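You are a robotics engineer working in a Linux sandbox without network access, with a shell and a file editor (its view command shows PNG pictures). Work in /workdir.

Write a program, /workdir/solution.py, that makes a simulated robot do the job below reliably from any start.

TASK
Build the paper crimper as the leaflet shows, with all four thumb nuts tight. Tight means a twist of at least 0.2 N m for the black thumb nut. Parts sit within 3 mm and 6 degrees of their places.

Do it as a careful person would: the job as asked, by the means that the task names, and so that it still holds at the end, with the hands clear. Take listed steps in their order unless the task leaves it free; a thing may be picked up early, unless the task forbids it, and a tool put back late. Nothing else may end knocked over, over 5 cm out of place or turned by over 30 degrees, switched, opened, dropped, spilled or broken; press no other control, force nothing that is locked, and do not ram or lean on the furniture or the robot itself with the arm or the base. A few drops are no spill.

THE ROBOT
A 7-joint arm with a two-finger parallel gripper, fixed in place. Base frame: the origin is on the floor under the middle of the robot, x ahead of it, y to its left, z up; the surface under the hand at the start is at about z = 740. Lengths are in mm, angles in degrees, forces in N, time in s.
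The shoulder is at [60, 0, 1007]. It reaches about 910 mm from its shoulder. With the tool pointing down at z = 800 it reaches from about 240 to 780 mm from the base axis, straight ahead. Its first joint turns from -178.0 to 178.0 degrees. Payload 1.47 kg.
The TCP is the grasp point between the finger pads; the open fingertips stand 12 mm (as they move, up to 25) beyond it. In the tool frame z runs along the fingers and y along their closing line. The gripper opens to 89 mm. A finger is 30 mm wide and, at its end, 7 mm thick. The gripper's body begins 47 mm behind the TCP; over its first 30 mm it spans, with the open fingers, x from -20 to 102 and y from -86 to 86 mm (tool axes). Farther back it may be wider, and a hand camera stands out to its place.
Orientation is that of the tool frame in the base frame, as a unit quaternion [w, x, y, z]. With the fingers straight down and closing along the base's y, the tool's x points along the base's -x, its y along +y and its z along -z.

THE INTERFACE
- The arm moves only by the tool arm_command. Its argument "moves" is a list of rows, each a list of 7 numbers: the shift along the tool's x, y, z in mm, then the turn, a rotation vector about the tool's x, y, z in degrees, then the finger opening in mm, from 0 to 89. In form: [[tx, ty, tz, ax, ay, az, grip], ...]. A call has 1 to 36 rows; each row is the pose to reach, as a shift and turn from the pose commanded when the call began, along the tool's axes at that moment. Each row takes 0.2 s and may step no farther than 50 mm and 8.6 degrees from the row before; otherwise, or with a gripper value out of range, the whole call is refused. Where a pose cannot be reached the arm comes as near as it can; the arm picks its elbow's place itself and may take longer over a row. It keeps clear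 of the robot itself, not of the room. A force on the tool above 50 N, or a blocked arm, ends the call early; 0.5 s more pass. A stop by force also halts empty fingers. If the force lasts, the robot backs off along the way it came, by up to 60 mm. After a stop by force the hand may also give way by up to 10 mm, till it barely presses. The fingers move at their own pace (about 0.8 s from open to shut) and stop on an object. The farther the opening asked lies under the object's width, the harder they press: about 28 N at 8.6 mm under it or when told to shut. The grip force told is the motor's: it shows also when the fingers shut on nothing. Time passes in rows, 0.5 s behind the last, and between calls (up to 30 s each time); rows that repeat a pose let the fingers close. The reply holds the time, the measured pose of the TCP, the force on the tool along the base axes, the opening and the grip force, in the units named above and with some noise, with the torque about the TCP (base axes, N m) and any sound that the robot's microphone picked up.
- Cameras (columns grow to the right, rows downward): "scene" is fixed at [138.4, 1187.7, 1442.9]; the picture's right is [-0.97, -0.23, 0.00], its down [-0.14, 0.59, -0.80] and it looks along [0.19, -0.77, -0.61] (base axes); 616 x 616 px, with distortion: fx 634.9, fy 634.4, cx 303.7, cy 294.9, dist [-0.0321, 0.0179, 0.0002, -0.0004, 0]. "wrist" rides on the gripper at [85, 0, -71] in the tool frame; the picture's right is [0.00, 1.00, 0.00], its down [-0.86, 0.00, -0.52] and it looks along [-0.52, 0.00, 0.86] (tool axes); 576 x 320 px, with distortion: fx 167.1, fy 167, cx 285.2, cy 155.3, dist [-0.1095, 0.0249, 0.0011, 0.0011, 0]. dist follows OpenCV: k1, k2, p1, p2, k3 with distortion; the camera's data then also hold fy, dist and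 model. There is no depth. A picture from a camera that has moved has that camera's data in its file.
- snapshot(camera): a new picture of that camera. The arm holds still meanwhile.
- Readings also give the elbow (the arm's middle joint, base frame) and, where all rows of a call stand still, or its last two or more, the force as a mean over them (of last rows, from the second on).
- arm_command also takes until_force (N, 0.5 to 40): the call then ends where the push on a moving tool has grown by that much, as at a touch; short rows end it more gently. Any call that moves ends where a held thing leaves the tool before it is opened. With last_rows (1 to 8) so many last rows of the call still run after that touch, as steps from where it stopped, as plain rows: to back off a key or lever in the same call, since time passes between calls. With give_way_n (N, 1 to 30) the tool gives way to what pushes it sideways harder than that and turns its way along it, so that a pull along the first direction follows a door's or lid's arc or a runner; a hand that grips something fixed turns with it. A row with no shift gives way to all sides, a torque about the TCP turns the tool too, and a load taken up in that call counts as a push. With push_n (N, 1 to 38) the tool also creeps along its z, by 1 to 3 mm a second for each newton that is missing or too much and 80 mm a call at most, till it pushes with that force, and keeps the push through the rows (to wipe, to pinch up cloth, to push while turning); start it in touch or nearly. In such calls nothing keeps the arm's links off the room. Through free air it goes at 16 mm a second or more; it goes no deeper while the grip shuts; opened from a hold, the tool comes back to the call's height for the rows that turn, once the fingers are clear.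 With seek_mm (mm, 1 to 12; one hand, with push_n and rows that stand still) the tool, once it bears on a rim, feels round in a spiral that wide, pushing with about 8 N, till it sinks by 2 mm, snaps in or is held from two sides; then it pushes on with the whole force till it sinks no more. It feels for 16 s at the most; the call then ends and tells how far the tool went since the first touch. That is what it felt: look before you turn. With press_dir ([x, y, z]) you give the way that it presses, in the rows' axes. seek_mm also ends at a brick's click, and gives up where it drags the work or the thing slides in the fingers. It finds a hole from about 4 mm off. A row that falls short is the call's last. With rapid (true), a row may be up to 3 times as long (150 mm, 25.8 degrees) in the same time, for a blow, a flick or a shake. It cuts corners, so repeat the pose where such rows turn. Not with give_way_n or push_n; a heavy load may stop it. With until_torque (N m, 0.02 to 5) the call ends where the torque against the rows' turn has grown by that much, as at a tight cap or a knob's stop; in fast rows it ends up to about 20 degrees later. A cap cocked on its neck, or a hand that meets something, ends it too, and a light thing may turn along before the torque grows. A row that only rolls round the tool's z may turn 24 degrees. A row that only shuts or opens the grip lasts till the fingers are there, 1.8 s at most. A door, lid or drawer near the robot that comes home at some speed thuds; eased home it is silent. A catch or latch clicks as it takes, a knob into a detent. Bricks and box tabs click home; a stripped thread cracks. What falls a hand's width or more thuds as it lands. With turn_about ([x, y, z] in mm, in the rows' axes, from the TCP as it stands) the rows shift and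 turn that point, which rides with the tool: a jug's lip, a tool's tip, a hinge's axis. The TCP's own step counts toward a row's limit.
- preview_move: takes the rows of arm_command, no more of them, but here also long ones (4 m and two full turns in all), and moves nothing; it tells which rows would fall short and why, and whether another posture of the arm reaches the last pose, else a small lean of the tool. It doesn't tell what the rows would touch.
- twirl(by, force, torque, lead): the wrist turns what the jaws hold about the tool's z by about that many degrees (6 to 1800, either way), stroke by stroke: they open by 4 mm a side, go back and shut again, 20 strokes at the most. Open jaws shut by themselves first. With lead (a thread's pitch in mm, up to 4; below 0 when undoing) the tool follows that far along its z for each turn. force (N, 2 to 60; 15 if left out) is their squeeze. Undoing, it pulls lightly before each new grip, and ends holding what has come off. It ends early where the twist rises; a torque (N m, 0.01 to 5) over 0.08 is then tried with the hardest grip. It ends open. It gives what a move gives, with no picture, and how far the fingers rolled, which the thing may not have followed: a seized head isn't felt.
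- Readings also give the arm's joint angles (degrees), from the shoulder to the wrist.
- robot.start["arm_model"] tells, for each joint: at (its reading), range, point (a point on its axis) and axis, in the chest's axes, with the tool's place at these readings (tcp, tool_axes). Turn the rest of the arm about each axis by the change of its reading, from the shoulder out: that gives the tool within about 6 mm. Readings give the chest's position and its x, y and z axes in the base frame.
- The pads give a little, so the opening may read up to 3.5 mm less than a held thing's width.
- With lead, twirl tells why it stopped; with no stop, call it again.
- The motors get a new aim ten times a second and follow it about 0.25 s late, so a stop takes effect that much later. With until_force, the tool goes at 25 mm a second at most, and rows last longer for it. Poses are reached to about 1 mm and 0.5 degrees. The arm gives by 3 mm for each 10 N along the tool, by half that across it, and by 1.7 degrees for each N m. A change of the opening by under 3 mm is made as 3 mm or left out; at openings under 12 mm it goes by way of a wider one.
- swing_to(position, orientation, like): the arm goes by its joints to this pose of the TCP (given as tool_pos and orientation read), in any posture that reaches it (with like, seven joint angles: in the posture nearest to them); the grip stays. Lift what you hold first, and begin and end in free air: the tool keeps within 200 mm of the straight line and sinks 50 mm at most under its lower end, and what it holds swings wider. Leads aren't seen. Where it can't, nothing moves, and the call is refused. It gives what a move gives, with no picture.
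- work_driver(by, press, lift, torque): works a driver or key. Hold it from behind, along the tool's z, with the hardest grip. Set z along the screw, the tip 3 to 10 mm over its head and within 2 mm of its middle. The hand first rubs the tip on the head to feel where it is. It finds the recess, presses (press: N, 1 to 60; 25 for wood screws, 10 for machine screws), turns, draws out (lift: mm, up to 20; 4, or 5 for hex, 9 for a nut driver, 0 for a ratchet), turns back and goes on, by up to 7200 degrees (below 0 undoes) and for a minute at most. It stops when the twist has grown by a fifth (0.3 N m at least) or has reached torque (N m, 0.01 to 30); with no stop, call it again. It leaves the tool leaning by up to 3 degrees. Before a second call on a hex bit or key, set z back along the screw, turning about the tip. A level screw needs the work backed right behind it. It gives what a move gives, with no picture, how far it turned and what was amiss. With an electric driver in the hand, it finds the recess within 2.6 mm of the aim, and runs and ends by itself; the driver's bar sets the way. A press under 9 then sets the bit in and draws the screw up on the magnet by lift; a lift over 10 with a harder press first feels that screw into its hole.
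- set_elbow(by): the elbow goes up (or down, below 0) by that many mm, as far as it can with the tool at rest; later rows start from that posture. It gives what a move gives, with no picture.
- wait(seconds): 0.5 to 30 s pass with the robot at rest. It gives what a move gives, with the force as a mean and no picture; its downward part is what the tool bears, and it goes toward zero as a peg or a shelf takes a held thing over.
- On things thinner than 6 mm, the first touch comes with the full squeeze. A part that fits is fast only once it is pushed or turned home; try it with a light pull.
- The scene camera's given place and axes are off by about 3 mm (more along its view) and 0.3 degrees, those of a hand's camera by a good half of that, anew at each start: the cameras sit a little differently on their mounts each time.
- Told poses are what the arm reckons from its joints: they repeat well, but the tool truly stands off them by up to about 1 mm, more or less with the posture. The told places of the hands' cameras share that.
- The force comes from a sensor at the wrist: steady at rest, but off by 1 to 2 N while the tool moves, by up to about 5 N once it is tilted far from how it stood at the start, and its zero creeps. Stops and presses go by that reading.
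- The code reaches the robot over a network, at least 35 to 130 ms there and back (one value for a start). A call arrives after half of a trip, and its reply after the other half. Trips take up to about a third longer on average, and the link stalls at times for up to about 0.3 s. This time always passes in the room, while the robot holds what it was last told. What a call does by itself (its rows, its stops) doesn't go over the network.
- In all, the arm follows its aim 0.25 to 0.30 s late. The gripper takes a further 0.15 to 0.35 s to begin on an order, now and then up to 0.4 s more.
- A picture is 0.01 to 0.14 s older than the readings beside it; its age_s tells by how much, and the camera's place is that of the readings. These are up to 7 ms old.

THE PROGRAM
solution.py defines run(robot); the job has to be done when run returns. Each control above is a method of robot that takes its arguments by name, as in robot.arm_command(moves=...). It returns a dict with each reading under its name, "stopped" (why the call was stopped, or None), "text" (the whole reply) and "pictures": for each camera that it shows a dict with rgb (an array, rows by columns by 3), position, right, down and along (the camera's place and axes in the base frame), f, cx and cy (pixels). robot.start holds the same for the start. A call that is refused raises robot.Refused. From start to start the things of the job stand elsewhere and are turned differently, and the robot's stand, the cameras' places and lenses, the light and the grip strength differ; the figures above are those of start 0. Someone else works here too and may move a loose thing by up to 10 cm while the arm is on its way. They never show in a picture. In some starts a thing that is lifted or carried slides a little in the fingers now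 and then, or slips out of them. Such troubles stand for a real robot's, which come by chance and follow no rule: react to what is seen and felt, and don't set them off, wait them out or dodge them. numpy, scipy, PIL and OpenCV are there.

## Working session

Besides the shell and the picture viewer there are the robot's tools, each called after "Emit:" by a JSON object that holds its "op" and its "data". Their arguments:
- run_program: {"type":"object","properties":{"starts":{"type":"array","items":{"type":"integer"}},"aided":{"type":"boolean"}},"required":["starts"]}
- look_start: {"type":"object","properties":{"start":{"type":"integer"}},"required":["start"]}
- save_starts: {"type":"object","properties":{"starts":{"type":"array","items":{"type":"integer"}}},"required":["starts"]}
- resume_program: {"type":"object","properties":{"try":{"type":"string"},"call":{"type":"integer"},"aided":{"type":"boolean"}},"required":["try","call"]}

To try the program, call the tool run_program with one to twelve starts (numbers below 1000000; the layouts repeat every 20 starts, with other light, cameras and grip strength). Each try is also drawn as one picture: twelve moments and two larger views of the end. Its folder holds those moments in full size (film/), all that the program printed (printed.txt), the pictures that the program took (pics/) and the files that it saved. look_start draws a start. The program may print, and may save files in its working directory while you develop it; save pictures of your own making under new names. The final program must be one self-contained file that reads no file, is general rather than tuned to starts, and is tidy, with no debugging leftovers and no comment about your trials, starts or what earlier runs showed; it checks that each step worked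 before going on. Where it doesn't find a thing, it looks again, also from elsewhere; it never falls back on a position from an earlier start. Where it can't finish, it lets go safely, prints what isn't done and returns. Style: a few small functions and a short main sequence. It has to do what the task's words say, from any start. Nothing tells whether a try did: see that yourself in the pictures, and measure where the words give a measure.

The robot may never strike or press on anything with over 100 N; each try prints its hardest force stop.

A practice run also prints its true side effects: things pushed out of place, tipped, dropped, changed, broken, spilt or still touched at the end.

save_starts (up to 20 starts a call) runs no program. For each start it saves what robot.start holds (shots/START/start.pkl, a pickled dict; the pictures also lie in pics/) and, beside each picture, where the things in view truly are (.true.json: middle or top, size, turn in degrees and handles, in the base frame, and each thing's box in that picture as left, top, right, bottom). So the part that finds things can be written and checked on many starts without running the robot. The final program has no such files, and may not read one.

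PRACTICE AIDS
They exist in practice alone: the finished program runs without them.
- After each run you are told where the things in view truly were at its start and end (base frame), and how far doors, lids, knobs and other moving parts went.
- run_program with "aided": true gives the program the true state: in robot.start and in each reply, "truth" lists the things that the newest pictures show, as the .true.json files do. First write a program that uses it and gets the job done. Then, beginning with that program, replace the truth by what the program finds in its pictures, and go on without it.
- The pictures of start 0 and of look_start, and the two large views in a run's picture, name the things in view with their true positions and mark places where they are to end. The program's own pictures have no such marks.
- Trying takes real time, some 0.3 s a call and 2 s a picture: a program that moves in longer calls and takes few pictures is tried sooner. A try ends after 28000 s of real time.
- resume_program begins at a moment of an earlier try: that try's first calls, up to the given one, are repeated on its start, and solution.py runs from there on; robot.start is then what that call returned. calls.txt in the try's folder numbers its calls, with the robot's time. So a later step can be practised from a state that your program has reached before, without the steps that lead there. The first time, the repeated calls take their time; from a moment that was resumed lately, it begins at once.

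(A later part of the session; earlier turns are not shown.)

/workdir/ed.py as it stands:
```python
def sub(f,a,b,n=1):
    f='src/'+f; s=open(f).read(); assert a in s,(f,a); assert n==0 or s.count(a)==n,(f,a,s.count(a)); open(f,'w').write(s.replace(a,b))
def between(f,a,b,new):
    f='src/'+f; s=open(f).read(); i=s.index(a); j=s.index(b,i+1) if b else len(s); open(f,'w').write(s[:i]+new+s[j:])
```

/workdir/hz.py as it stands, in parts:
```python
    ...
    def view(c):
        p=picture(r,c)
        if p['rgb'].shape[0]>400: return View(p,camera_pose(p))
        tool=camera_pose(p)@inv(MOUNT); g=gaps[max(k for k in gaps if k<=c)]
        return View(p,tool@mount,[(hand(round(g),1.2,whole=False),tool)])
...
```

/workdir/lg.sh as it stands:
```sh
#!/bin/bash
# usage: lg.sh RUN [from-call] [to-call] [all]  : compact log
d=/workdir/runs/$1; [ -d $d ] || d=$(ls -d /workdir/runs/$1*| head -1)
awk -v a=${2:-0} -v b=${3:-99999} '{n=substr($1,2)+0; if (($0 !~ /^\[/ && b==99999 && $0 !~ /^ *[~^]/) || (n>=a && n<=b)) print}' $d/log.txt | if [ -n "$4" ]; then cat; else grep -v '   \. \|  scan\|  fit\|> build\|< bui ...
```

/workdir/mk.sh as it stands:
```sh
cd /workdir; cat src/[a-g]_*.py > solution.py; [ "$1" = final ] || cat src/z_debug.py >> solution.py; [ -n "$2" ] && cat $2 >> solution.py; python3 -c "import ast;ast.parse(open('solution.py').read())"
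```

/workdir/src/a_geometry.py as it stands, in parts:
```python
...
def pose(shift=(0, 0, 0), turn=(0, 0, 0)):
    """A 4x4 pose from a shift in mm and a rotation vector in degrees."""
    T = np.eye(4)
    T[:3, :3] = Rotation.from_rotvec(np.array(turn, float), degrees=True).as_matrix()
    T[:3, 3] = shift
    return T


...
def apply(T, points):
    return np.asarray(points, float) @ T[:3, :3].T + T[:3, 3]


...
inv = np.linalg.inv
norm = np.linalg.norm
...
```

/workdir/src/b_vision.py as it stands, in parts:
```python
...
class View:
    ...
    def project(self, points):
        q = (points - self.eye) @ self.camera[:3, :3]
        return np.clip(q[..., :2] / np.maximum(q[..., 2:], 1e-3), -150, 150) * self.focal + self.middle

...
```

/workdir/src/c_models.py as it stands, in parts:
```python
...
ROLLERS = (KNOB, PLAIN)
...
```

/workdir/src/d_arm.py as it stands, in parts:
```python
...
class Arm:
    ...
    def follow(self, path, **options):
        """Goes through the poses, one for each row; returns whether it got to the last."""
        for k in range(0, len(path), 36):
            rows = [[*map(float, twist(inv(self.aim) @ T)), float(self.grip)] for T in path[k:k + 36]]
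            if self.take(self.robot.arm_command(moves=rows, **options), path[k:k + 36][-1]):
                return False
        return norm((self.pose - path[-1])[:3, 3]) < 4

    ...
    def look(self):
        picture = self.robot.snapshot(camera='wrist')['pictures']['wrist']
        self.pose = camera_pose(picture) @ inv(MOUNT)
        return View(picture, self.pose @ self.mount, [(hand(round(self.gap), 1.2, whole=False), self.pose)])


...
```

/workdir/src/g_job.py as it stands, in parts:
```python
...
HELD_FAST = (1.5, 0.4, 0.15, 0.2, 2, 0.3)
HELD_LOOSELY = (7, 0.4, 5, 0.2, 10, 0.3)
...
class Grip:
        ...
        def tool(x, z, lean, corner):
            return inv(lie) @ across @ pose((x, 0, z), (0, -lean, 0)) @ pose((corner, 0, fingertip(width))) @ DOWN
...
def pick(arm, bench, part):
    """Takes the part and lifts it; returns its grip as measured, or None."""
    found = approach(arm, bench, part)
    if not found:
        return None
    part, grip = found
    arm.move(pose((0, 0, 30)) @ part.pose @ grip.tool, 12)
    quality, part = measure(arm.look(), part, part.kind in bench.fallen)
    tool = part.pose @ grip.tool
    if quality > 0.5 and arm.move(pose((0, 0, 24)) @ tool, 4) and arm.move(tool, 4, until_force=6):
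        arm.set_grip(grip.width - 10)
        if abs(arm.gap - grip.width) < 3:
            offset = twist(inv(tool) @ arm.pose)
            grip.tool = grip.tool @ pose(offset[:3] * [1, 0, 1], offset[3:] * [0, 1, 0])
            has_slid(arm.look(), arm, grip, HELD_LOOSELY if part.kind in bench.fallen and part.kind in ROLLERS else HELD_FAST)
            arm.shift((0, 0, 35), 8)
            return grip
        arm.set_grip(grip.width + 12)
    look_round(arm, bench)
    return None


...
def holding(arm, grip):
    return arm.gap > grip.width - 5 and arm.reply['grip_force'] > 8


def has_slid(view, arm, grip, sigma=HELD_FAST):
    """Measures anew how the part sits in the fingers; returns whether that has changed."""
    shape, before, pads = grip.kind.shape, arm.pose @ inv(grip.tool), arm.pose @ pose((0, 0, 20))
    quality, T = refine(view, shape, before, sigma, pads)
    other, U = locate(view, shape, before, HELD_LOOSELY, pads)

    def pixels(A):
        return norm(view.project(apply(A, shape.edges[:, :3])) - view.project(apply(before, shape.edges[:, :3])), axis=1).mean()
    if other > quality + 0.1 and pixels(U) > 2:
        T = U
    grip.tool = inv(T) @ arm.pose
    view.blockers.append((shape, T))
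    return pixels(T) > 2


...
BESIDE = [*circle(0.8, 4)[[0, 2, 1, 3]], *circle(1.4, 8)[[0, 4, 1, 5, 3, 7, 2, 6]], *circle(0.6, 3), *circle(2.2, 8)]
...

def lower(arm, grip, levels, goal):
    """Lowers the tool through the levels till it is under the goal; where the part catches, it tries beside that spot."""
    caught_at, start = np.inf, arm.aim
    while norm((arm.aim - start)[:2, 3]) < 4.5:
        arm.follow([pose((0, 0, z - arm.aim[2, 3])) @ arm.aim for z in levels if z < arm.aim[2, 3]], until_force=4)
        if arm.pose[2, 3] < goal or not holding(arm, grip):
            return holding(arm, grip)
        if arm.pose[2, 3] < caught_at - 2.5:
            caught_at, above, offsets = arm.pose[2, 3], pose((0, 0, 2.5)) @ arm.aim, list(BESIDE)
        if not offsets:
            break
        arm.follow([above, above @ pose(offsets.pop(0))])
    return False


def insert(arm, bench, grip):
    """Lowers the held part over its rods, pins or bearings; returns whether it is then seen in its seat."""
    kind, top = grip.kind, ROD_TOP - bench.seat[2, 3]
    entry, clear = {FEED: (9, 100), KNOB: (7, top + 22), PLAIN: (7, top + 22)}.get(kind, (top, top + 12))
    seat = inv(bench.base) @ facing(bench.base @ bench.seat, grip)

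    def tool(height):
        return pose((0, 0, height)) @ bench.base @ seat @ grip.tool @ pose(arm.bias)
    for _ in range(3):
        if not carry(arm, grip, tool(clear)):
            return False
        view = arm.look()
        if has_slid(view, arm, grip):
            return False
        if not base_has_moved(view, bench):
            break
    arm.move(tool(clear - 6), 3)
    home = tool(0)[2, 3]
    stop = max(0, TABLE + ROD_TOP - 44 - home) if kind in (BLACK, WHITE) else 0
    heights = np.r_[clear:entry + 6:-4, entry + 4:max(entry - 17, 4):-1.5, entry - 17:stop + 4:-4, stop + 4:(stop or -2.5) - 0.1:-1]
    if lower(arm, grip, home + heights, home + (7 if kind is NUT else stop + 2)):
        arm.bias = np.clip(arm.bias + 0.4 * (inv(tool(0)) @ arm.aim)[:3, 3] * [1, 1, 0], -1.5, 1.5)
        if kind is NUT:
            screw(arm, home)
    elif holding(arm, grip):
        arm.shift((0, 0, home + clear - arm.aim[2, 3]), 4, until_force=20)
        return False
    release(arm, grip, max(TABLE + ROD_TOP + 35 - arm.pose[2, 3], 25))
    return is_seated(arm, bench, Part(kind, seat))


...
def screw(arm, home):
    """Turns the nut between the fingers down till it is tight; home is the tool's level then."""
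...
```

Emit:
{"op": "run_program", "data": {"starts": [39,33]}}

```text
start 39: the program ran to its end; ended at 2075 s after 1430 calls; force stops 0; side effects: none; picture: runs/021_start39/film.png
truly, at the start (base frame, mm): black side block middle [539.0, -24.0, 753.0], turned -18.0 degrees; black side block middle [560.0, -379.0, 753.0], turned -159.0 degrees; white side block middle [389.0, -7.0, 755.0], turned -31.0 degrees; white side block middle [709.0, -482.0, 755.0], turned 152.0 degrees; teal side block middle [549.0, 148.0, 754.0], turned -3.0 degrees; teal side block middle [464.0, -423.0, 754.0], turned 21.0 degrees; knob roller middle [634.0, -461.0, 765.0], turned -90.0 degrees; plain roller middle [636.0, 50.0, 765.0], turned -90.0 degrees; crimper bridge middle [413.0, -200.0, 744.0], turned -90.0 degrees; yellow buffer middle [389.0, -86.0, 747.0], turned 145.0 degrees; yellow buffer middle [464.0, 20.0, 747.0], turned 150.0 degrees; yellow buffer middle [491.0, -19.0, 747.0], turned 81.0 degrees; yellow buffer middle [413.0, -524.0, 747.0], turned -52.0 degrees; feed block middle [501.0, 267.0, 762.0], turned -106.0 degrees; feed block middle [500.0, -632.0, 762.0], turned 60.0 degrees; black thumb nut middle [442.0, 79.0, 747.0], turned 101.0 degrees
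truly, at the end (base frame, mm): black side block middle [580.0, -268.0, 767.0], turned -90.0 degrees; black side block middle [581.0, -132.0, 767.0], turned -90.0 degrees; white side block middle [580.0, -268.0, 795.0], turned -90.0 degrees; white side block middle [580.0, -132.0, 795.0], turned -90.0 degrees; teal side block middle [580.0, -133.0, 825.0], turned -90.0 degrees; teal side block middle [580.0, -268.0, 825.0], turned 90.0 degrees; knob roller middle [581.0, -210.0, 780.0], turned -90.0 degrees; plain roller middle [580.0, -199.0, 811.0], turned 90.0 degrees; crimper bridge middle [579.0, -199.0, 857.0], turned -90.0 degrees; yellow buffer middle [555.0, -268.0, 846.0], turned 129.0 degrees; yellow buffer middle [554.0, -133.0, 846.0], turned 136.0 degrees; yellow buffer middle [606.0, -267.0, 846.0], turned 50.0 degrees; yellow buffer middle [607.0, -132.0, 846.0], turned -6.0 degrees; feed block middle [634.0, -200.0, 776.0], turned -90.0 degrees; feed block middle [525.0, -200.0, 776.0], turned 90.0 degrees; black thumb nut middle [505.0, -401.0, 747.0], turned 7.0 degrees
Stopped: a black thumb nut could not be built in. Not done: black thumb nut, black thumb nut, black thumb nut, black thumb nut, last check of the nuts.

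start 33: the program ran to its end; ended at 1657 s after 1131 calls; force stops 0; side effects: none; picture: runs/021_start33/film.png
truly, at the start (base frame, mm): black side block middle [193.0, 437.0, 753.0], turned 10.0 degrees; black side block middle [696.0, -36.0, 753.0], turned 26.0 degrees; white side block middle [341.0, 289.0, 755.0], turned 62.0 degrees; white side block middle [753.0, -140.0, 755.0], turned -134.0 degrees; teal side block middle [441.0, 321.0, 754.0], turned 121.0 degrees; teal side block middle [721.0, 60.0, 754.0], turned 175.0 degrees; knob roller middle [810.0, 87.0, 765.0], turned -45.0 degrees; plain roller middle [450.0, 449.0, 765.0], turned -45.0 degrees; crimper bridge middle [498.0, 110.0, 744.0], turned -43.0 degrees; yellow buffer middle [276.0, 255.0, 747.0], turned -149.0 degrees; yellow buffer middle [535.0, 595.0, 747.0], turned 75.0 degrees; yellow buffer middle [854.0, 109.0, 747.0], turned -136.0 degrees; yellow buffer middle [363.0, 203.0, 747.0], turned 42.0 degrees; feed block middle [343.0, 438.0, 762.0], turned 76.0 degrees; feed block middle [796.0, -74.0, 762.0], turned 148.0 degrees; black thumb nut middle [606.0, 503.0, 747.0], turned -54.0 degrees
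truly, at the end (base frame, mm): black side block middle [635.0, 185.0, 767.0], turned -45.0 degrees; black side block middle [539.0, 282.0, 767.0], turned 135.0 degrees; white side block middle [635.0, 186.0, 795.0], turned 135.0 degrees; white side block middle [539.0, 282.0, 795.0], turned -45.0 degrees; teal side block middle [635.0, 185.0, 825.0], turned 135.0 degrees; teal side block middle [538.0, 281.0, 825.0], turned 135.0 degrees; knob roller middle [595.0, 226.0, 780.0], turned -45.0 degrees; plain roller middle [587.0, 234.0, 811.0], turned 135.0 degrees; crimper bridge middle [587.0, 234.0, 857.0], turned -45.0 degrees; yellow buffer middle [521.0, 263.0, 846.0], turned -165.0 degrees; yellow buffer middle [654.0, 204.0, 846.0], turned -123.0 degrees; yellow buffer middle [617.0, 167.0, 846.0], turned 28.0 degrees; feed block middle [549.0, 195.0, 776.0], turned 135.0 degrees; black thumb nut middle [658.0, -52.0, 747.0], turned -174.0 degrees; black thumb nut middle [521.0, 547.0, 747.0], turned 21.0 degrees; black thumb nut middle [651.0, 63.0, 750.0], turned -125.0 degrees
Stopped: a black thumb nut could not be built in. Not done: black thumb nut, black thumb nut, black thumb nut, black thumb nut, last check of the nuts.
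```

```bash
cd /workdir; python3 sm.py 021 | cut -c1-2600
```

```text
021_start33 1131 calls 1657s real 2753 [-0.3 -0.1] SURVEY | 43:blab c1 | 63:blab | 82:knor SURVEY BUILD10@120 | 128:whib | 147:whib | 166:plar SLID@176['[-0.6 0.1 0 0 -0.8 0 ] q=0.49', '[-2.7 -0.1 9. 0 1.5 0 ] q=0.68'] SLID@181['[ 0 0. 0 0 0.3 0 ] q=0.57', '[ 3.1 0.2 -10.6 0 -1.3 0.2] q=0.74'] aside | 208:teab | 226:teab | 244:feeb | 262:feeb MOVE10@272 aside LEFT@273thud look MOVE30@287 aside c1 | 314:yelb | 332:yelb MOVE30@342 aside | 367:yelb | 386:yelb MOVE20@396 aside c2 | 425:crib MOVE20@435 aside | 460:blan SEAT@484 False[0 -0.2 0 0. 0 0. ] q=0.93 look SIDE look MISS@502 c23FAIL@564 aside SLID@568['[-2.1 -0.1 0 0 -0.4 0 ] q=0.96', '[-0.7 -0.1 -1.4 0 0.4 0 ] q=0.96'] c38FAIL@663 aside SLID@667['[-1.1 0.1 0 0 -0.2 0 ] q=0.23', '[-1. 0 -2.8 0 -1.2 0 ] q=0.93'] c23FAIL@732 aside c23FAIL@801 aside c23FAIL@870 aside c23FAIL@939 aside c23FAIL@1008 aside LEFT@1027thud look SIDE look MISS@1040 SIDE MISS@1043 MOVE10@1053 aside c23FAIL@1121 aside <1130 Stopped: a black thumb nut could not be built in. Not done: black thumb nut, black thumb>

021_start39 1430 calls 2075s real 3920 [-0.3 0.6] SURVEY | 43:blab | 63:blab c3 | 87:knor BUILD10@97 | 105:whib LEFT@115 look | 139:whib MOVE30@149 aside LEFT@167 look | 190:plar | 210:teab | 228:teab c3 | 253:feeb c23FAIL@314 aside SLID@318['[-0.6 0 0 0 0 0 ] q=0.32', '[-0.3 0 3.4 0 -0.2 0 ] q=0.82'] SLID@335['[ 0.4 0.1 0 0. 0.2 -0.1] q=0.30', '[ 0.3 0 6. 0 -0.1 0.1] q=0.81'] aside | 360:feeb MOVE20@370 aside | 395:yelb | 413:yelb | 431:yelb c3 | 455:yelb | 474:crib | 492:blan SEAT@515 False[-0.1 0.1 0 0. 0 -0.1] q=0.91 look c23FAIL@581 aside c23FAIL@651 aside c23FAIL@720 aside c23FAIL@789 aside BASE@810[ 0.2 2.8 0 0 0 0 ] q=0.88 BASE@813[-0.4 -2.9 0 0 0. -0.1] q=0.84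 BASE@816[-0.8 3.1 0 0 0. 0 ] q=0.90 c23FAIL@864 aside BASE@885[ 0.7 -3.2 0 0. 0 -0.1] q=0.84 c23FAIL@936 aside BASE@957[-0.3 1.8 0 0 0 0 ] q=0.90 c23FAIL@1008 aside c23FAIL@1077 aside c23FAIL@1146 aside c23FAIL@1215 aside c23FAIL@1284 aside SLID@1288['[-2.4 -0.1 0 0 0 0 ] q=0.74', '[-0.5 0 -2.2 0 -0.3 0 ] q=0.94'] c23FAIL@1353 aside LEFT@1356 look c23FAIL@1421 aside <1429 Stopped: a black thumb nut could not be built in. Not done: black thumb nut, black thumb>
```

```bash
cd /workdir; W=170 ./lg.sh 021_start39 253 262 all | head -50; echo ...; W=170 ./lg.sh 021_start39 262 272 all | head -40;  echo ...; W=170 ./lg.sh 021_start39 312 360 | head -60
```

```text
[253 470s] fit teal loc (579.6,-133.9,811.6 y-0.3 t0.1) [ 0. -0.8 0.3 0.1 -0. -0.1] q=0.97
[253 470s] < is_seated True 
[253 470s] < insert True [-0.5 0.6]
[253 470s] < build None 
[253 470s] > build feed block
[253 470s] > pick feed block(501.8,267.1,740.3 y163.4 t0.0)
[254 474s] . arm_c 12 [502.2, 267.4, 916.9] F [1.0, -0.4, -0.7] g 63.7 0.2 j [24, 12, 7, 111, -2, 57, 50] 
[255 476s] . arm_c 2 [501.5, 267.3, 892.2] F [0.6, -0.4, -0.5] g 63.7 0.1 j [24, 13, 7, 113, -2, 53, 50] 
[256 476s] fit feed block loc (501.9,266.5,740.3 y163.4 t0.0) [ 1.4 1.1 0. -0. 0. -1.9] q=0.67
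[256 476s] fit black thumb nut loc (442.2,78.3,740.3 y-0.1 t0.0) [-1.5 -2.3 -0. 0. -0. -0.1] q=1.00
[256 476s] fit yellow buffer loc (490.9,-19.6,740.3 y0.1 t0.0) [-0.8 -0.8 -0. 0. -0. 0.1] q=1.00
[256 476s] fit yellow buffer loc (463.7,19.6,740.3 y-6.7 t0.0) [-0. 0.4 -0. -0. -0. -6.7] q=1.00
[256 476s] scan feeock(502,266) 0.9s
[257 479s] . arm_c 7 [501.8, 266.5, 814.6] F [0.8, -0.3, -0.6] g 63.7 0.1 j [25, 21, 7, 117, -3, 42, 50] 
[258 479s] fit feed block loc (500.7,266.3,740.3 y163.3 t0.0) [ 1. 0.5 0. -0. 0. -0. ] q=0.70
[259 480s] . arm_c 2 [500.9, 266.3, 808.1] F [0.8, -0.3, -0.5] g 63.7 0.1 j [25, 21, 7, 118, -3, 41, 50] 
[260 482s] . arm_c 6 [500.6, 266.1, 784.1] F [0.7, -0.3, -0.5] g 63.7 0.1 j [25, 24, 6, 118, -4, 38, 50] 
[261 484s] . arm_c 2 [500.6, 266.1, 784.4] F [0.5, -0.3, -0.5] g 52.0 27.7 j [25, 24, 6, 118, -4, 38, 51] 
[262 484s] > has_slid feed block(0.1,0.0,44.1 y-180.0 t0.0) w52 l0 BUILD [1.50 0.40 0.15 0.20 2 0.30]
[262 484s] fit feed block ref (500.7,266.3,740.8 y163.4 t0.4) [ 0.5 0.2 -0.1 -0. -0.3 0. ] q=0.73
[262 484s] fit feed block loc (501.0,266.2,741.0 y163.3 t0.3) [ 0.7 0.2 -0.3 0. -0.2 0.1] q=0.78
[262 484s] < has_slid False 
...
[262 484s] > has_slid feed block(0.1,0.0,44.1 y-180.0 t0.0) w52 l0 BUILD [1.50 0.40 0.15 0.20 2 0.30]
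[262 484s] fit feed block ref (500.7,266.3,740.8 y163.4 t0.4) [ 0.5 0.2 -0.1 -0. -0.3 0. ] q=0.73
[262 484s] fit feed block loc (501.0,266.2,741.0 y163.3 t0.3) [ 0.7 0.2 -0.3 0. -0.2 0.1] q=0.78
[262 484s] < has_slid False 
[263 486s] . arm_c 5 [501.2, 266.5, 819.4] F [0.6, -0.1, -1.7] g 52.0 27.4 j [25, 20, 7, 117, -3, 43, 50] 
[263 486s] < pick feed block(0.7,-0.2,44.0 y-180.0 t0.3) w52 l0 BUILD 
[263 486s] > insert feed block(0.7,-0.2,44.0 y-180.0 t0.3) w52 l0 BUILD
[264 490s] . arm_c 19 [633.2, -200.7, 947.7] F [0.8, -0.1, -1.3] g 52.0 27.2 j [-12, 28, -10, 83, 5, 69, -22] 
[265 492s] . arm_c 3 [632.8, -201.8, 899.3] F [0.7, -0.3, -1.2] g 52.0 28.0 j [-12, 30, -10, 88, 6, 62, -22] 
[266 492s] > has_slid feed block(0.7,-0.2,44.0 y-180.0 t0.3) w52 l0 BUILD
[266 492s] fit feed block ref (633.3,-201.7,855.5 y179.7 t0.1) [ 0.4 0.1 -0.1 0. 0. 0. ] q=0.79
[266 492s] fit feed block loc (633.5,-201.7,855.7 y179.7 t0.2) [ 0.5 0. -0.4 0. 0.2 0.1] q=0.80
[266 492s] < has_slid False 
[266 492s] > base_has_moved 
[266 492s] fit base loc (579.1,-201.2,740.3 y-0.3 t0.0) [-0.2 -0.1 0. 0. -0. -0.1] q=0.96
[266 492s] < base_has_moved False 
[267 494s] . arm_c 3 [632.7, -201.7, 892.4] F [0.6, -0.4, -1.5] g 52.0 27.3 j [-12, 30, -10, 88, 6, 61, -23] 
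[267 494s] > lower feed block(1.1,-0.3,43.9 y-180.0 t0.3) w52 l0 BUILD 800.18
[268 501s] . arm_c 33 [632.4, -201.8, 802.0] F [0.1, -0.3, 0.2] g 52.0 27.5 j [-12, 37, -9, 93, 7, 50, -24] stopped in row 32: touch; 
[269 502s] . arm_c 2 [633.0, -201.5, 804.0] F [-0.3, -0.7, -1.7] g 52.0 27.8 j [-12, 37, -9, 93, 7, 50, -23] 
[270 504s] . arm_c 8 [633.0, -201.5, 802.1] F [0.3, -0.5, -0.4] g 52.0 27.6 j [-12, 37, -9, 93, 7, 50, -23] stopped in row 6: touch; 
[271 505s] . arm_c 2 [631.6, -201.4, 804.2] F [0.9, -0.1, -1.5] g 52.0 27.5 j [-12, 37, -9, 94, 7, 50, -23] 
[272 507s] . arm_c 8 [632.1, -201.7, 802.0] F [0.9, -0.3, -0.3] g 52.0 27.9 j [-12, 37, -9, 93, 7, 50, -24] stopped in row 6: touch; 
...
[314 567s] < lower False 
[315 572s] < insert False [-0.5 0.6]
[315 572s] > set_aside feed block(1.1,-0.3,43.9 y-180.0 t0.3) w52 l0 BUILD
[315 572s] > free_spot feed block(1.1,-0.3,43.9 y-180.0 t0.3) w52 l0 BUILD (634.6,-199.9,898.0 y-0.2 t0.3)
[315 572s] < free_spot feed block(528.5,-426.0,740.3 y150.0 t0.0) 
[318 578s] > has_slid feed block(1.1,-0.3,43.9 y-180.0 t0.3) w52 l0 BUILD
[318 578s] < has_slid True 
[322 586s] < set_aside True 
[322 586s] > pick feed block(528.5,-426.0,740.3 y150.0 t0.0)
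[331 596s] > has_slid feed block(0.2,0.0,44.1 y-180.0 t0.0) w52 l0 BUILD [1.50 0.40 0.15 0.20 2 0.30]
[331 596s] < has_slid False 
[332 598s] < pick feed block(1.1,-0.2,44.0 y179.9 t0.5) w52 l0 BUILD 
[332 598s] > insert feed block(1.1,-0.2,44.0 y179.9 t0.5) w52 l0 BUILD
[335 602s] > has_slid feed block(1.1,-0.2,44.0 y179.9 t0.5) w52 l0 BUILD
[335 602s] < has_slid True 
[335 602s] < insert False [-0.5 0.6]
[335 602s] > set_aside feed block(1.5,-0.2,50.0 y-179.9 t0.6) w52 l0 BUILD
[335 602s] > free_spot feed block(1.5,-0.2,50.0 y-179.9 t0.6) w52 l0 BUILD (632.5,-201.0,899.5 y-0.2 t0.5)
[335 602s] < free_spot feed block(528.5,-426.0,740.3 y150.0 t0.0) 
[338 608s] > has_slid feed block(1.5,-0.2,50.0 y-179.9 t0.6) w52 l0 BUILD
[338 608s] < has_slid False 
[342 616s] < set_aside True 
[342 616s] > pick feed block(528.5,-426.0,740.3 y150.0 t0.0)
[351 628s] > has_slid feed block(-0.2,-0.0,44.8 y-180.0 t0.2) w52 l0 BUILD [1.50 0.40 0.15 0.20 2 0.30]
[351 628s] < has_slid False 
[352 630s] < pick feed block(0.8,-0.3,44.7 y-179.9 t0.0) w52 l0 BUILD 
[352 630s] > insert feed block(0.8,-0.3,44.7 y-179.9 t0.0) w52 l0 BUILD
[355 634s] > has_slid feed block(0.8,-0.3,44.7 y-179.9 t0.0) w52 l0 BUILD
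[355 634s] < has_slid False 
[355 634s] > base_has_moved 
[355 634s] < base_has_moved False 
[356 636s] > lower feed block(1.2,-0.3,44.6 y-179.9 t0.4) w52 l0 BUILD 800.92
[357 644s] < lower True 
[359 648s] > is_seated feed block(55.0,0.0,14.0 y180.0 t0.0)
[360 648s] < is_seated True 
[360 648s] < insert True [-0.5 0.6]
[360 648s] > pick feed block(497.4,-634.1,740.3 y149.6 t0.0)
```

```bash
cd /workdir; python3 pic.py 021_start39 263 267 318 335 2>&1 | tail -2; grep snapshot runs/021_start39/calls.txt | awk '$1>250 && $1<362 {printf $1" "}'
```

```text
253 256 258 262 266 318 325 327 331 335 338 345 347 351 355 360 
```

```bash
cd /workdir; for a in "021_start39 112 118" "021_start39 164 170" "021_start33 270 277" "021_start33 1024 1044" "021_start39 1353 1360"; do echo "== $a"; W=190 ./lg.sh $a all | grep -v "fit \|has_slid\|free_spot"; done
```

```text
== 021_start39 112 118
[112 225s] . arm_c 7 [388.1, -8.1, 787.3] F [0.2, -0.4, -0.2] g 34.1 0.1 j [6, -5, -8, 158, -2, 27, -59] 
[113 226s] . arm_c 2 [388.1, -8.1, 787.3] F [0.3, -0.4, 0.0] g 22.1 26.4 j [6, -5, -8, 158, -2, 27, -60] 
[115 228s] . arm_c 5 [388.3, -7.8, 822.1] F [0.2, -0.4, -0.3] g 12.0 0.0 j [6, -12, -8, 157, -3, 35, -59] stopped in row 5: the held thing left the tool; the commanded pose is now the measur
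[115 228s] < pick white(-0.0,0.2,46.9 y-0.0 t0.2) w22 l0 BUILD 
[115 228s] > insert white(-0.0,0.2,46.9 y-0.0 t0.2) w22 l0 BUILD
[115 228s] < insert False [-0.7 0.4]
[115 228s] > look_round 
[116 229s] . arm_c 3 [388.0, -7.8, 852.2] F [0.3, -0.4, -0.3] g 12.0 0.1 j [6, -17, -7, 155, -3, 42, -58] 
[117 231s] . arm_c 5 [387.4, -7.7, 940.6] F [0.3, -0.3, -0.3] g 12.0 0.0 j [6, -27, -7, 147, -3, 60, -58] 
[118 233s] . arm_c 2 [387.6, -7.7, 940.5] F [0.3, -0.2, -0.3] g 88.9 0.1 j [6, -27, -7, 147, -3, 60, -58] 
== 021_start39 164 170
[164 316s] . arm_c 7 [529.1, -374.6, 787.5] F [0.4, -0.7, -0.3] g 34.1 0.1 j [-36, 37, -3, 95, 3, 47, 50] 
[165 317s] . arm_c 2 [529.2, -374.4, 787.2] F [0.5, -0.5, -0.2] g 22.1 27.4 j [-36, 38, -3, 95, 3, 48, 49] 
[167 319s] . arm_c 5 [529.6, -374.0, 823.0] F [0.4, -0.7, -0.3] g 12.0 0.1 j [-36, 34, -4, 94, 3, 52, 50] stopped in row 5: the held thing left the tool; the commanded pose is now the measur
[167 319s] < pick white(0.7,-0.3,46.9 y-179.9 t0.3) w22 l0 BUILD 
[167 319s] > insert white(0.7,-0.3,46.9 y-179.9 t0.3) w22 l0 BUILD
[167 319s] < insert False [-0.7 0.4]
[167 319s] > look_round 
[168 320s] . arm_c 3 [529.3, -374.4, 853.0] F [0.4, -0.7, -0.4] g 12.0 0.0 j [-35, 32, -4, 92, 3, 56, 50] 
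[169 322s] . arm_c 5 [529.5, -374.5, 939.7] F [0.4, -0.4, -0.7] g 12.0 0.1 j [-35, 27, -5, 85, 2, 68, 50] 
[170 324s] . arm_c 2 [529.4, -374.9, 939.9] F [0.4, -0.6, -0.4] g 88.9 0.1 j [-35, 27, -5, 85, 2, 68, 50] 
== 021_start33 270 277
[270 517s] . arm_c 2 [797.2, -74.9, 773.2] F [-0.3, -0.2, 0.7] g 70.0 25.4 j [-1, 64, -8, 52, 3, 55, 27] 
[272 519s] . arm_c 5 [797.2, -74.4, 807.7] F [-0.6, -0.3, -1.7] g 70.0 25.3 j [-1, 62, -8, 51, 2, 58, 26] 
[272 519s] < pick feed block(-0.2,-1.4,32.9 y-89.9 t10.1) w70 l10 MOVE 
[272 519s] > set_aside feed block(-0.2,-1.4,32.9 y-89.9 t10.1) w70 l10 MOVE
[273 522s] . arm_c 8 [752.2, -70.9, 934.2] F [-0.8, 0.1, -1.0] g 60.4 0.1 j [1, 41, -8, 67, 1, 63, 25] heard: thud stopped in row 7: the held thing left the tool; the commanded pose is now t
[273 522s] < set_aside False 
[273 522s] > look_round 
[274 523s] . arm_c 3 [751.9, -70.6, 963.6] F [-0.6, -0.2, -0.6] g 60.4 0.0 j [1, 41, -8, 62, 1, 68, 25] 
[275 524s] . arm_c 2 [751.9, -70.9, 939.7] F [-0.1, -0.1, -0.2] g 60.4 0.1 j [1, 41, -8, 66, 1, 64, 25] 
[276 525s] . arm_c 2 [752.0, -70.9, 940.1] F [-0.5, 0.0, -0.3] g 88.8 0.0 j [1, 41, -8, 66, 1, 64, 25] 
[277 525s] scan feeock(849,-106) 3.0s
[277 525s] < look_round None 
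[277 525s] > pick feed block(848.8,-106.1,740.3 y139.1 t0.0)
== 021_start33 1024 1044
[1024 1508s] . arm_c 2 [676.3, 36.8, 769.8] F [0.0, -0.3, -0.1] g 24.8 27.2 j [-2, 42, 7, 90, -7, 48, 7] 
[1026 1510s] . arm_c 5 [675.8, 37.8, 804.3] F [-0.2, -0.4, -0.7] g 24.8 27.4 j [-3, 39, 8, 89, -6, 52, 7] 
[1026 1510s] < pick black thumb nut(0.5,0.2,29.5 y-0.0 t0.2) w24.5 l0 BUILD 
[1026 1510s] > insert black thumb nut(0.5,0.2,29.5 y-0.0 t0.2) w24.5 l0 BUILD
[1027 1513s] . arm_c 14 [623.2, 153.1, 931.4] F [-0.2, -0.4, -0.7] g 13.9 0.1 j [13, 23, 3, 92, -1, 64, 70] heard: thud stopped in row 14: the held thing left the tool; the commanded pose is
[1027 1513s] < insert False [-0.3 -0.1]
[1027 1513s] > look_round 
[1028 1515s] . arm_c 3 [622.5, 153.0, 961.7] F [-0.1, -0.6, -0.8] g 13.9 0.0 j [13, 22, 3, 89, -1, 69, 70] 
[1029 1516s] . arm_c 2 [622.8, 152.8, 939.6] F [-0.2, 0.0, -0.2] g 13.9 0.0 j [13, 23, 3, 91, -1, 66, 70] 
[1030 1518s] . arm_c 2 [623.0, 152.9, 940.0] F [0.1, -0.2, -0.4] g 88.8 0.1 j [13, 23, 3, 91, -1, 66, 70] 
[1031 1518s] scan blanut(643,54)SIDE 0.5s
[1031 1518s] < look_round None 
[1031 1518s] > pick black thumb nut(643.4,53.8,752.5 y143.4 t90.0)SIDE
[1032 1523s] . arm_c 15 [647.5, 59.3, 916.5] F [0.0, -0.4, -0.7] g 37.0 0.0 j [-7, 26, 15, 91, -7, 63, -43] 
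[1033 1524s] . arm_c 5 [647.9, 60.3, 836.5] F [-0.3, -0.3, -0.3] g 37.0 0.1 j [-6, 32, 14, 96, -9, 53, -42] 
[1034 1524s] scan blanut(644,57)SIDE 0.5s
[1035 1526s] . arm_c 3 [650.1, 61.9, 801.3] F [-0.4, -0.3, -0.6] g 37.0 0.0 j [-3, 35, 11, 97, -8, 49, -29] 
[1036 1526s] > look_round 
[1037 1528s] . arm_c 3 [649.8, 61.6, 831.4] F [-0.2, -0.3, -0.9] g 37.0 0.1 j [-4, 32, 11, 96, -8, 52, -29] 
[1038 1529s] . arm_c 6 [649.7, 61.9, 940.2] F [-0.1, 0.0, -0.7] g 37.0 0.0 j [-4, 26, 12, 88, -6, 67, -30] 
[1039 1531s] . arm_c 2 [649.8, 61.9, 940.3] F [-0.1, -0.1, -0.7] g 88.8 0.1 j [-4, 26, 12, 88, -6, 67, -30] 
[1040 1531s] scan blanut(649,61)OVER blanut(422,50)SIDE 0.7s
[1040 1531s] < look_round None 
[1040 1531s] < pick None 
[1040 1531s] > pick black thumb nut(421.6,49.9,752.6 y39.9 t90.0)SIDE
[1041 1537s] . arm_c 20 [437.2, 31.4, 917.3] F [2.3, 0.1, 1.0] g 37.0 0.0 j [-30, 21, 18, 108, 25, 97, -148] 
[1042 1539s] . arm_c 5 [436.5, 31.9, 834.0] F [1.9, 0.8, 1.1] g 37.0 0.0 j [-29, 30, 17, 110, 23, 87, -152] 
[1043 1539s] scan 0.3s
[1043 1539s] < pick None 
[1043 1539s] > pick black thumb nut(605.6,502.8,740.3 y0.0 t0.0)
[1044 1544s] . arm_c 21 [602.9, 500.0, 916.7] F [-0.3, 0.0, -0.7] g 37.0 0.1 j [39, 55, 8, 45, -7, 70, 0] 
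== 021_start39 1353 1360
[1353 1970s] . arm_c 16 [555.0, -267.4, 909.8] F [1.2, -0.8, -0.7] g 23.9 24.2 j [-23, 20, -6, 100, 3, 60, 75] stopped in row 4: touch; 
[1353 1970s] < lower False 
[1354 1971s] . arm_c 1 [554.5, -267.4, 912.9] F [1.0, -0.8, -1.2] g 23.9 24.1 j [-23, 20, -6, 100, 3, 60, 75] 
[1354 1971s] < insert False [-0.3 0.6]
[1354 1971s] > set_aside black thumb nut(-0.4,0.7,28.7 y-45.0 t0.4) w24.5 l0 BUILD
[1355 1972s] . arm_c 5 [504.7, -399.3, 929.7] F [1.4, -0.7, -1.2] g 23.9 24.2 j [-34, 27, -10, 87, 6, 67, 60] 
[1356 1974s] . arm_c 7 [504.0, -398.9, 796.5] F [1.0, -0.7, -1.3] g 14.3 0.1 j [-34, 36, -10, 95, 8, 49, 58] stopped in row 7: the held thing left the tool; the commanded pose is now the mea
[1356 1974s] < set_aside False 
[1356 1974s] > look_round 
[1357 1976s] . arm_c 3 [503.3, -398.9, 826.2] F [0.9, -0.7, -1.4] g 14.3 0.1 j [-33, 34, -10, 95, 8, 53, 58] 
[1358 1978s] . arm_c 6 [503.8, -399.0, 939.8] F [1.2, -0.5, -1.3] g 14.3 0.1 j [-33, 27, -12, 86, 6, 68, 59] 
[1359 1980s] . arm_c 2 [504.2, -399.2, 940.9] F [0.9, -0.8, -1.2] g 88.4 0.2 j [-33, 27, -12, 86, 6, 68, 59] 
[1360 1980s] scan blanut(504,-402) blanut(374,-459) blanut(323,-400)SIDE? 1.5s
[1360 1980s] < look_round None 
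[1360 1980s] > pick black thumb nut(504.1,-402.3,740.3 y0.0 t0.0)
```

```bash
cd /workdir; W=170 ./lg.sh 021_start33 166 186 all | grep "fit plain\|pick\|insert\|slid"; python3 pic.py 021_start33 180,90,480,330,2 176 181 195 199; grep snapshot runs/021_start33/calls.txt | awk '$1>166 && $1<210 {printf $1" "}'
```

```text
[166 336s] < insert True [-0.5 -0. ]
[166 336s] > pick plain roller(449.6,449.1,765.3 y45.1 t0.0)
[170 341s] fit plain roller loc (449.7,450.0,765.3 y44.7 t0.0) [ 0.3 0.9 -0. 0. 0. 0.3] q=0.87
[172 345s] fit plain roller loc (449.9,449.7,765.3 y45.1 t0.0) [-0.1 -0.3 0. -0. 0. 0.4] q=0.73
[176 351s] > has_slid plain roller(-0.0,-0.5,17.4 y90.0 t0.0) w30 l-8 BUILD [1.50 0.40 0.15 0.20 2 0.30]
[176 351s] fit plain roller ref (450.4,449.1,765.5 y45.1 t0.8) [-0.6 0.1 -0. 0. -0.8 0. ] q=0.49
[176 351s] fit plain roller loc (451.9,447.5,756.5 y45.1 t1.5) [-2.7 -0.1 9. 0. 1.5 -0. ] q=0.68
[176 351s] < has_slid True 
[177 354s] < pick plain roller(0.1,3.0,26.3 y90.0 t1.5) w30 l-8 BUILD 
[177 354s] > insert plain roller(0.1,3.0,26.3 y90.0 t1.5) w30 l-8 BUILD
[181 362s] > has_slid plain roller(0.1,3.0,26.3 y90.0 t1.5) w30 l-8 BUILD
[181 362s] fit plain roller ref (586.9,234.1,894.2 y-134.8 t0.0) [ 0. 0. -0. -0. 0.3 -0. ] q=0.57
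[181 362s] fit plain roller loc (589.1,231.8,904.8 y-135.0 t1.5) [ 3.1 0.2 -10.6 0. -1.3 0.2] q=0.74
[181 362s] < has_slid True 
[181 362s] < insert False [-0.5 -0. ]
[185 371s] > has_slid plain roller(-0.1,-0.6,15.7 y90.2 t0.3) w30 l-8 BUILD
[185 371s] fit plain roller ref (449.5,449.9,792.8 y44.6 t0.1) [ 0.1 0.3 0. 0. -0.2 -0. ] q=0.68
[185 371s] fit plain roller loc (449.8,449.6,792.3 y44.6 t0.2) [-0.3 0.3 0.5 0. -0.4 -0. ] q=0.69
[185 371s] < has_slid False 
170 172 176 181 185 192 194 198 203 208 
```

```bash
cd /workdir; python3 pic.py 021_start33 raw 180,60,480,330,2 176 181 185 198
```

```text
(no output)
```

View /workdir/view/p.png

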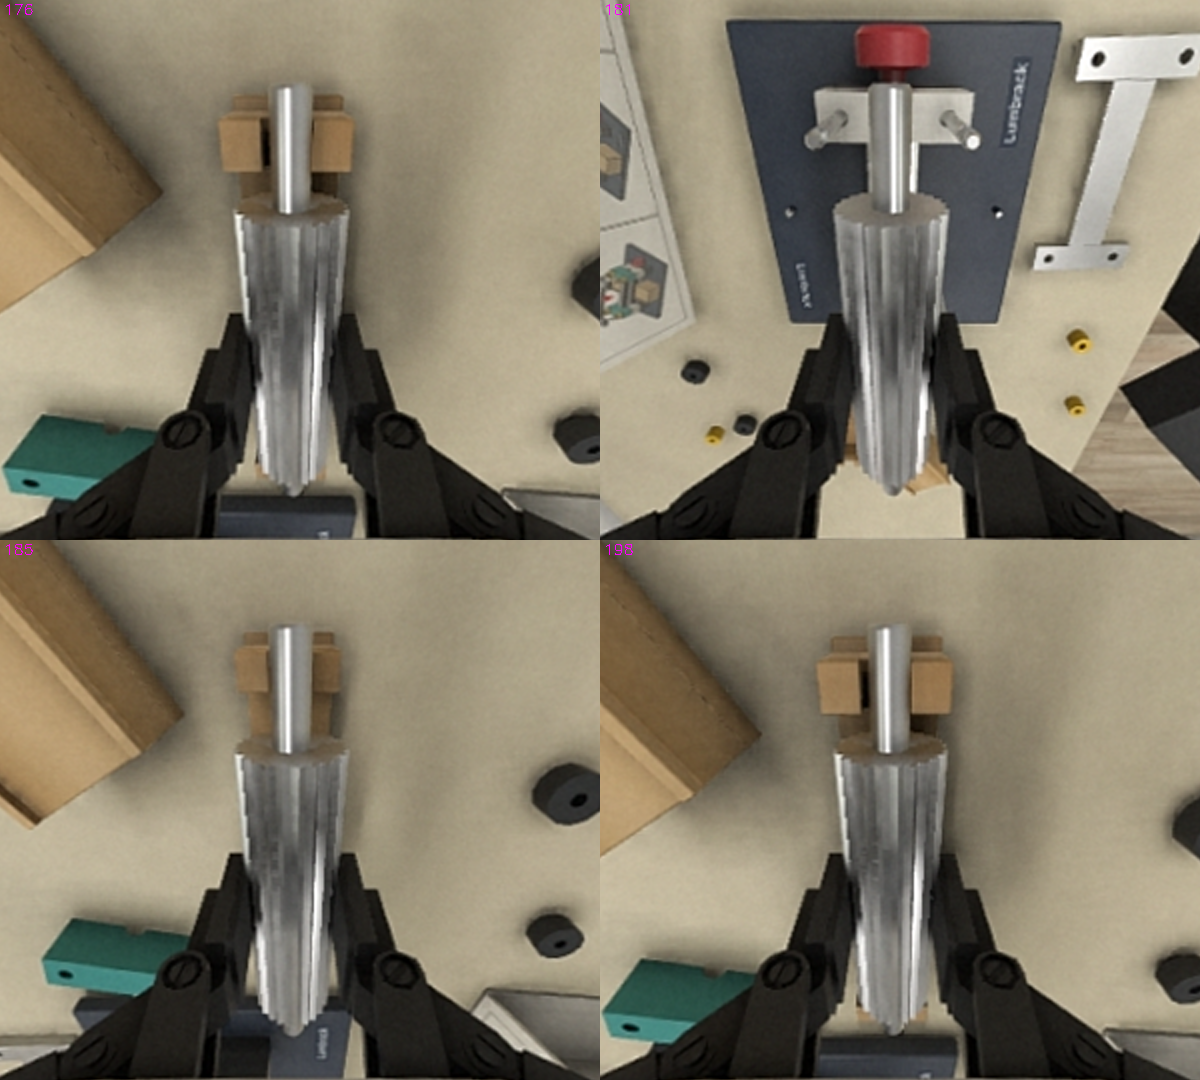

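```bash
cd /workdir; nproc; for d in runs/021* runs/016*; do echo $d $(tail -1 $d/log.txt | sed 's/.*{/{/') $(stat -c %y $d/log.txt | cut -c12-19); done
cat > /tmp/e3.py <<'EOF'
from ed import *
sub('g_job.py','''            has_slid(arm.look(), arm, grip, HELD_LOOSELY if part.kind in bench.fallen and part.kind in ROLLERS else HELD_FAST)
''','''            astray = part.kind in ROLLERS and part.kind in bench.fallen
            grip.tool = inv(held_fit(arm.look(), arm, grip, astray)[1]) @ arm.pose
''')
between('g_job.py','def has_slid(','# -----','''def held_fit(view, arm, grip, loosely):
    """The quality of fit and the pose of the held part: right where the grip has it, or anywhere on the pads."""
    fit, sigma = (locate, HELD_LOOSELY) if loosely else (refine, HELD_FAST)
    return fit(view, grip.kind.shape, arm.pose @ inv(grip.tool), sigma, arm.pose @ pose((0, 0, 20)))


def has_slid(view, arm, grip):
    """Measures anew how the part sits in the fingers; returns whether that has changed."""
    def pixels(T):
        now, before = (view.project(apply(U, grip.kind.shape.edges[:, :3])) for U in (T, arm.pose @ inv(grip.tool)))
        return norm(now - before, axis=1).mean()
    (quality, T), (other, U) = (held_fit(view, arm, grip, loosely) for loosely in (False, True))
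    if other > quality + 0.1 and pixels(U) > 2:
        T = U
    slid, grip.tool = pixels(T) > 2, inv(T) @ arm.pose
    view.blockers.append((grip.kind.shape, T))
    return slid


''')
between('g_job.py','def lower(','def insert(','''def lower(arm, grip, levels, goal):
    """Lowers the tool through the levels till the part is under the goal; where it catches, it is tried beside that spot."""
    def level():
        return (arm.pose @ inv(grip.tool))[2, 3]
    caught_at, start = np.inf, arm.aim
    while norm((arm.aim - start)[:2, 3]) < 4.5:
        arm.follow([pose((0, 0, z - arm.aim[2, 3])) @ arm.aim for z in levels if z < arm.aim[2, 3]], until_force=4)
        if goal < level() < caught_at - 2.5 and holding(arm, grip):
            has_slid(arm.look(), arm, grip)
            caught_at, above, offsets = level(), pose((0, 0, 2.5)) @ arm.aim, list(BESIDE)
        if level() <= goal or not holding(arm, grip):
            return holding(arm, grip)
        if not offsets:
            break
        arm.follow([above, above @ pose(offsets.pop(0))])
    return False


''')
sub('g_job.py','''    home = tool(0)[2, 3]
''','''    home, floor = tool(0)[2, 3], (bench.base @ seat)[2, 3]
''')
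sub('g_job.py','home + heights, home + (7 if','home + heights, floor + (7 if')
sub('g_job.py','            screw(arm, home)\n    elif','            screw(arm, tool(0)[2, 3])\n    elif')
EOF
python3 /tmp/e3.py; sed -n '/^def insert/,/^def is_seated/p' src/g_job.py; grep -n "twirl" runs/016_start4/log.txt | head -8 | cut -c1-420
```

```text
2
runs/021_start33 {'t_snapshot': 86, 't_arm_command': 2481, 't_swing_to': 21} real 2753 10:07:49
runs/021_start39 {'t_snapshot': 99, 't_arm_command': 3660, 't_swing_to': 18} real 3920 10:27:15
runs/016_start0 {'t_snapshot': 78, 't_arm_command': 1333, 't_swing_to': 21, 't_twirl': 2274} real 3829 06:01:29
runs/016_start16 {'t_snapshot': 62, 't_arm_command': 971, 't_swing_to': 12, 't_twirl': 2216} real 3343 05:53:20
runs/016_start4 {'t_snapshot': 59, 't_arm_command': 1311, 't_swing_to': 27, 't_twirl': 2203} real 3681 05:59:00
def insert(arm, bench, grip):
    """Lowers the held part over its rods, pins or bearings; returns whether it is then seen in its seat."""
    kind, top = grip.kind, ROD_TOP - bench.seat[2, 3]
    entry, clear = {FEED: (9, 100), KNOB: (7, top + 22), PLAIN: (7, top + 22)}.get(kind, (top, top + 12))
    seat = inv(bench.base) @ facing(bench.base @ bench.seat, grip)

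    def tool(height):
        return pose((0, 0, height)) @ bench.base @ seat @ grip.tool @ pose(arm.bias)
    for _ in range(3):
        if not carry(arm, grip, tool(clear)):
            return False
        view = arm.look()
        if has_slid(view, arm, grip):
            return False
        if not base_has_moved(view, bench):
            break
    arm.move(tool(clear - 6), 3)
    home, floor = tool(0)[2, 3], (bench.base @ seat)[2, 3]
    stop = max(0, TABLE + ROD_TOP - 44 - home) if kind in (BLACK, WHITE) else 0
    heights = np.r_[clear:entry + 6:-4, entry + 4:max(entry - 17, 4):-1.5, entry - 17:stop + 4:-4, stop + 4:(stop or -2.5) - 0.1:-1]
    if lower(arm, grip, home + heights, floor + (7 if kind is NUT else stop + 2)):
        arm.bias = np.clip(arm.bias + 0.4 * (inv(tool(0)) @ arm.aim)[:3, 3] * [1, 1, 0], -1.5, 1.5)
        if kind is NUT:
            screw(arm, tool(0)[2, 3])
    elif holding(arm, grip):
        arm.shift((0, 0, home + clear - arm.aim[2, 3]), 4, until_force=20)
        return False
    release(arm, grip, max(TABLE + ROD_TOP + 35 - arm.pose[2, 3], 25))
    return is_seated(arm, bench, Part(kind, seat))


def is_seated(arm, bench, part):
903:[472 816s]   . twirl 0 [454.3, 31.7, 894.8] F [0.2, 0.1, -0.2] g 35.3 0.1 j [-37, -10, 40, 138, 9, 51, 58] fingers rolled: 900.0 strokes: 7
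904:[472 816s] P twirl [-0.1 -0.5] 3.5 900.0 7 False
906:[474 878s]   . twirl 0 [454.2, 32.3, 892.1] F [0.3, -0.1, -0.2] g 35.3 0.0 j [-37, -10, 41, 138, 9, 51, 58] fingers rolled: 900.0 strokes: 7
907:[474 878s] P twirl [-0.2  0.1] 0.8 900.0 7 False
909:[476 916s]   . twirl 0 [453.7, 31.9, 889.9] F [0.5, 0.1, -0.1] g 35.3 0.1 j [-32, -10, 36, 139, 8, 50, 32] fingers rolled: 376.0 strokes: 5 stopped: the twist at the wrist rose to the torque asked for
910:[476 916s] P twirl [-0.7 -0.3] -1.4 376.0 5 True
956:[502 1011s]   . twirl 0 [505.6, 32.0, 894.2] F [0.7, -0.1, -0.4] g 35.3 0.0 j [3, 1, 1, 128, 1, 51, 64] fingers rolled: 900.0 strokes: 7
957:[502 1011s] P twirl [-0.2  0.5] 3.6 900.0 7 False
```

```bash
cd /workdir; for d in runs/017*; do echo $d $(tail -1 $d/log.txt | cut -c1-14) $(tail -1 $d/log.txt | sed 's/.*{/{/') $(stat -c %y $d/log.txt | cut -c12-19); done; bash mk.sh dbg
```

```text
runs/017_start22 [394 690s] mou {'t_snapshot': 54, 't_arm_command': 515, 't_swing_to': 27} real 819 07:04:12
runs/017_start27 [234 431s] mou {'t_snapshot': 40, 't_arm_command': 309, 't_swing_to': 7} real 536 06:59:16
runs/017_start28 [300 526s] mou {'t_snapshot': 45, 't_arm_command': 435, 't_swing_to': 20} real 670 07:01:44
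runs/017_start33 [186 370s] mou {'t_snapshot': 34, 't_arm_command': 241, 't_swing_to': 11} real 480 06:58:20
runs/017_start34 [860 1319s] mo {'t_snapshot': 59, 't_arm_command': 2319, 't_swing_to': 3} real 2498 07:31:58
runs/017_start39 [332 580s] mou {'t_snapshot': 51, 't_arm_command': 478, 't_swing_to': 22} real 688 07:01:48
```

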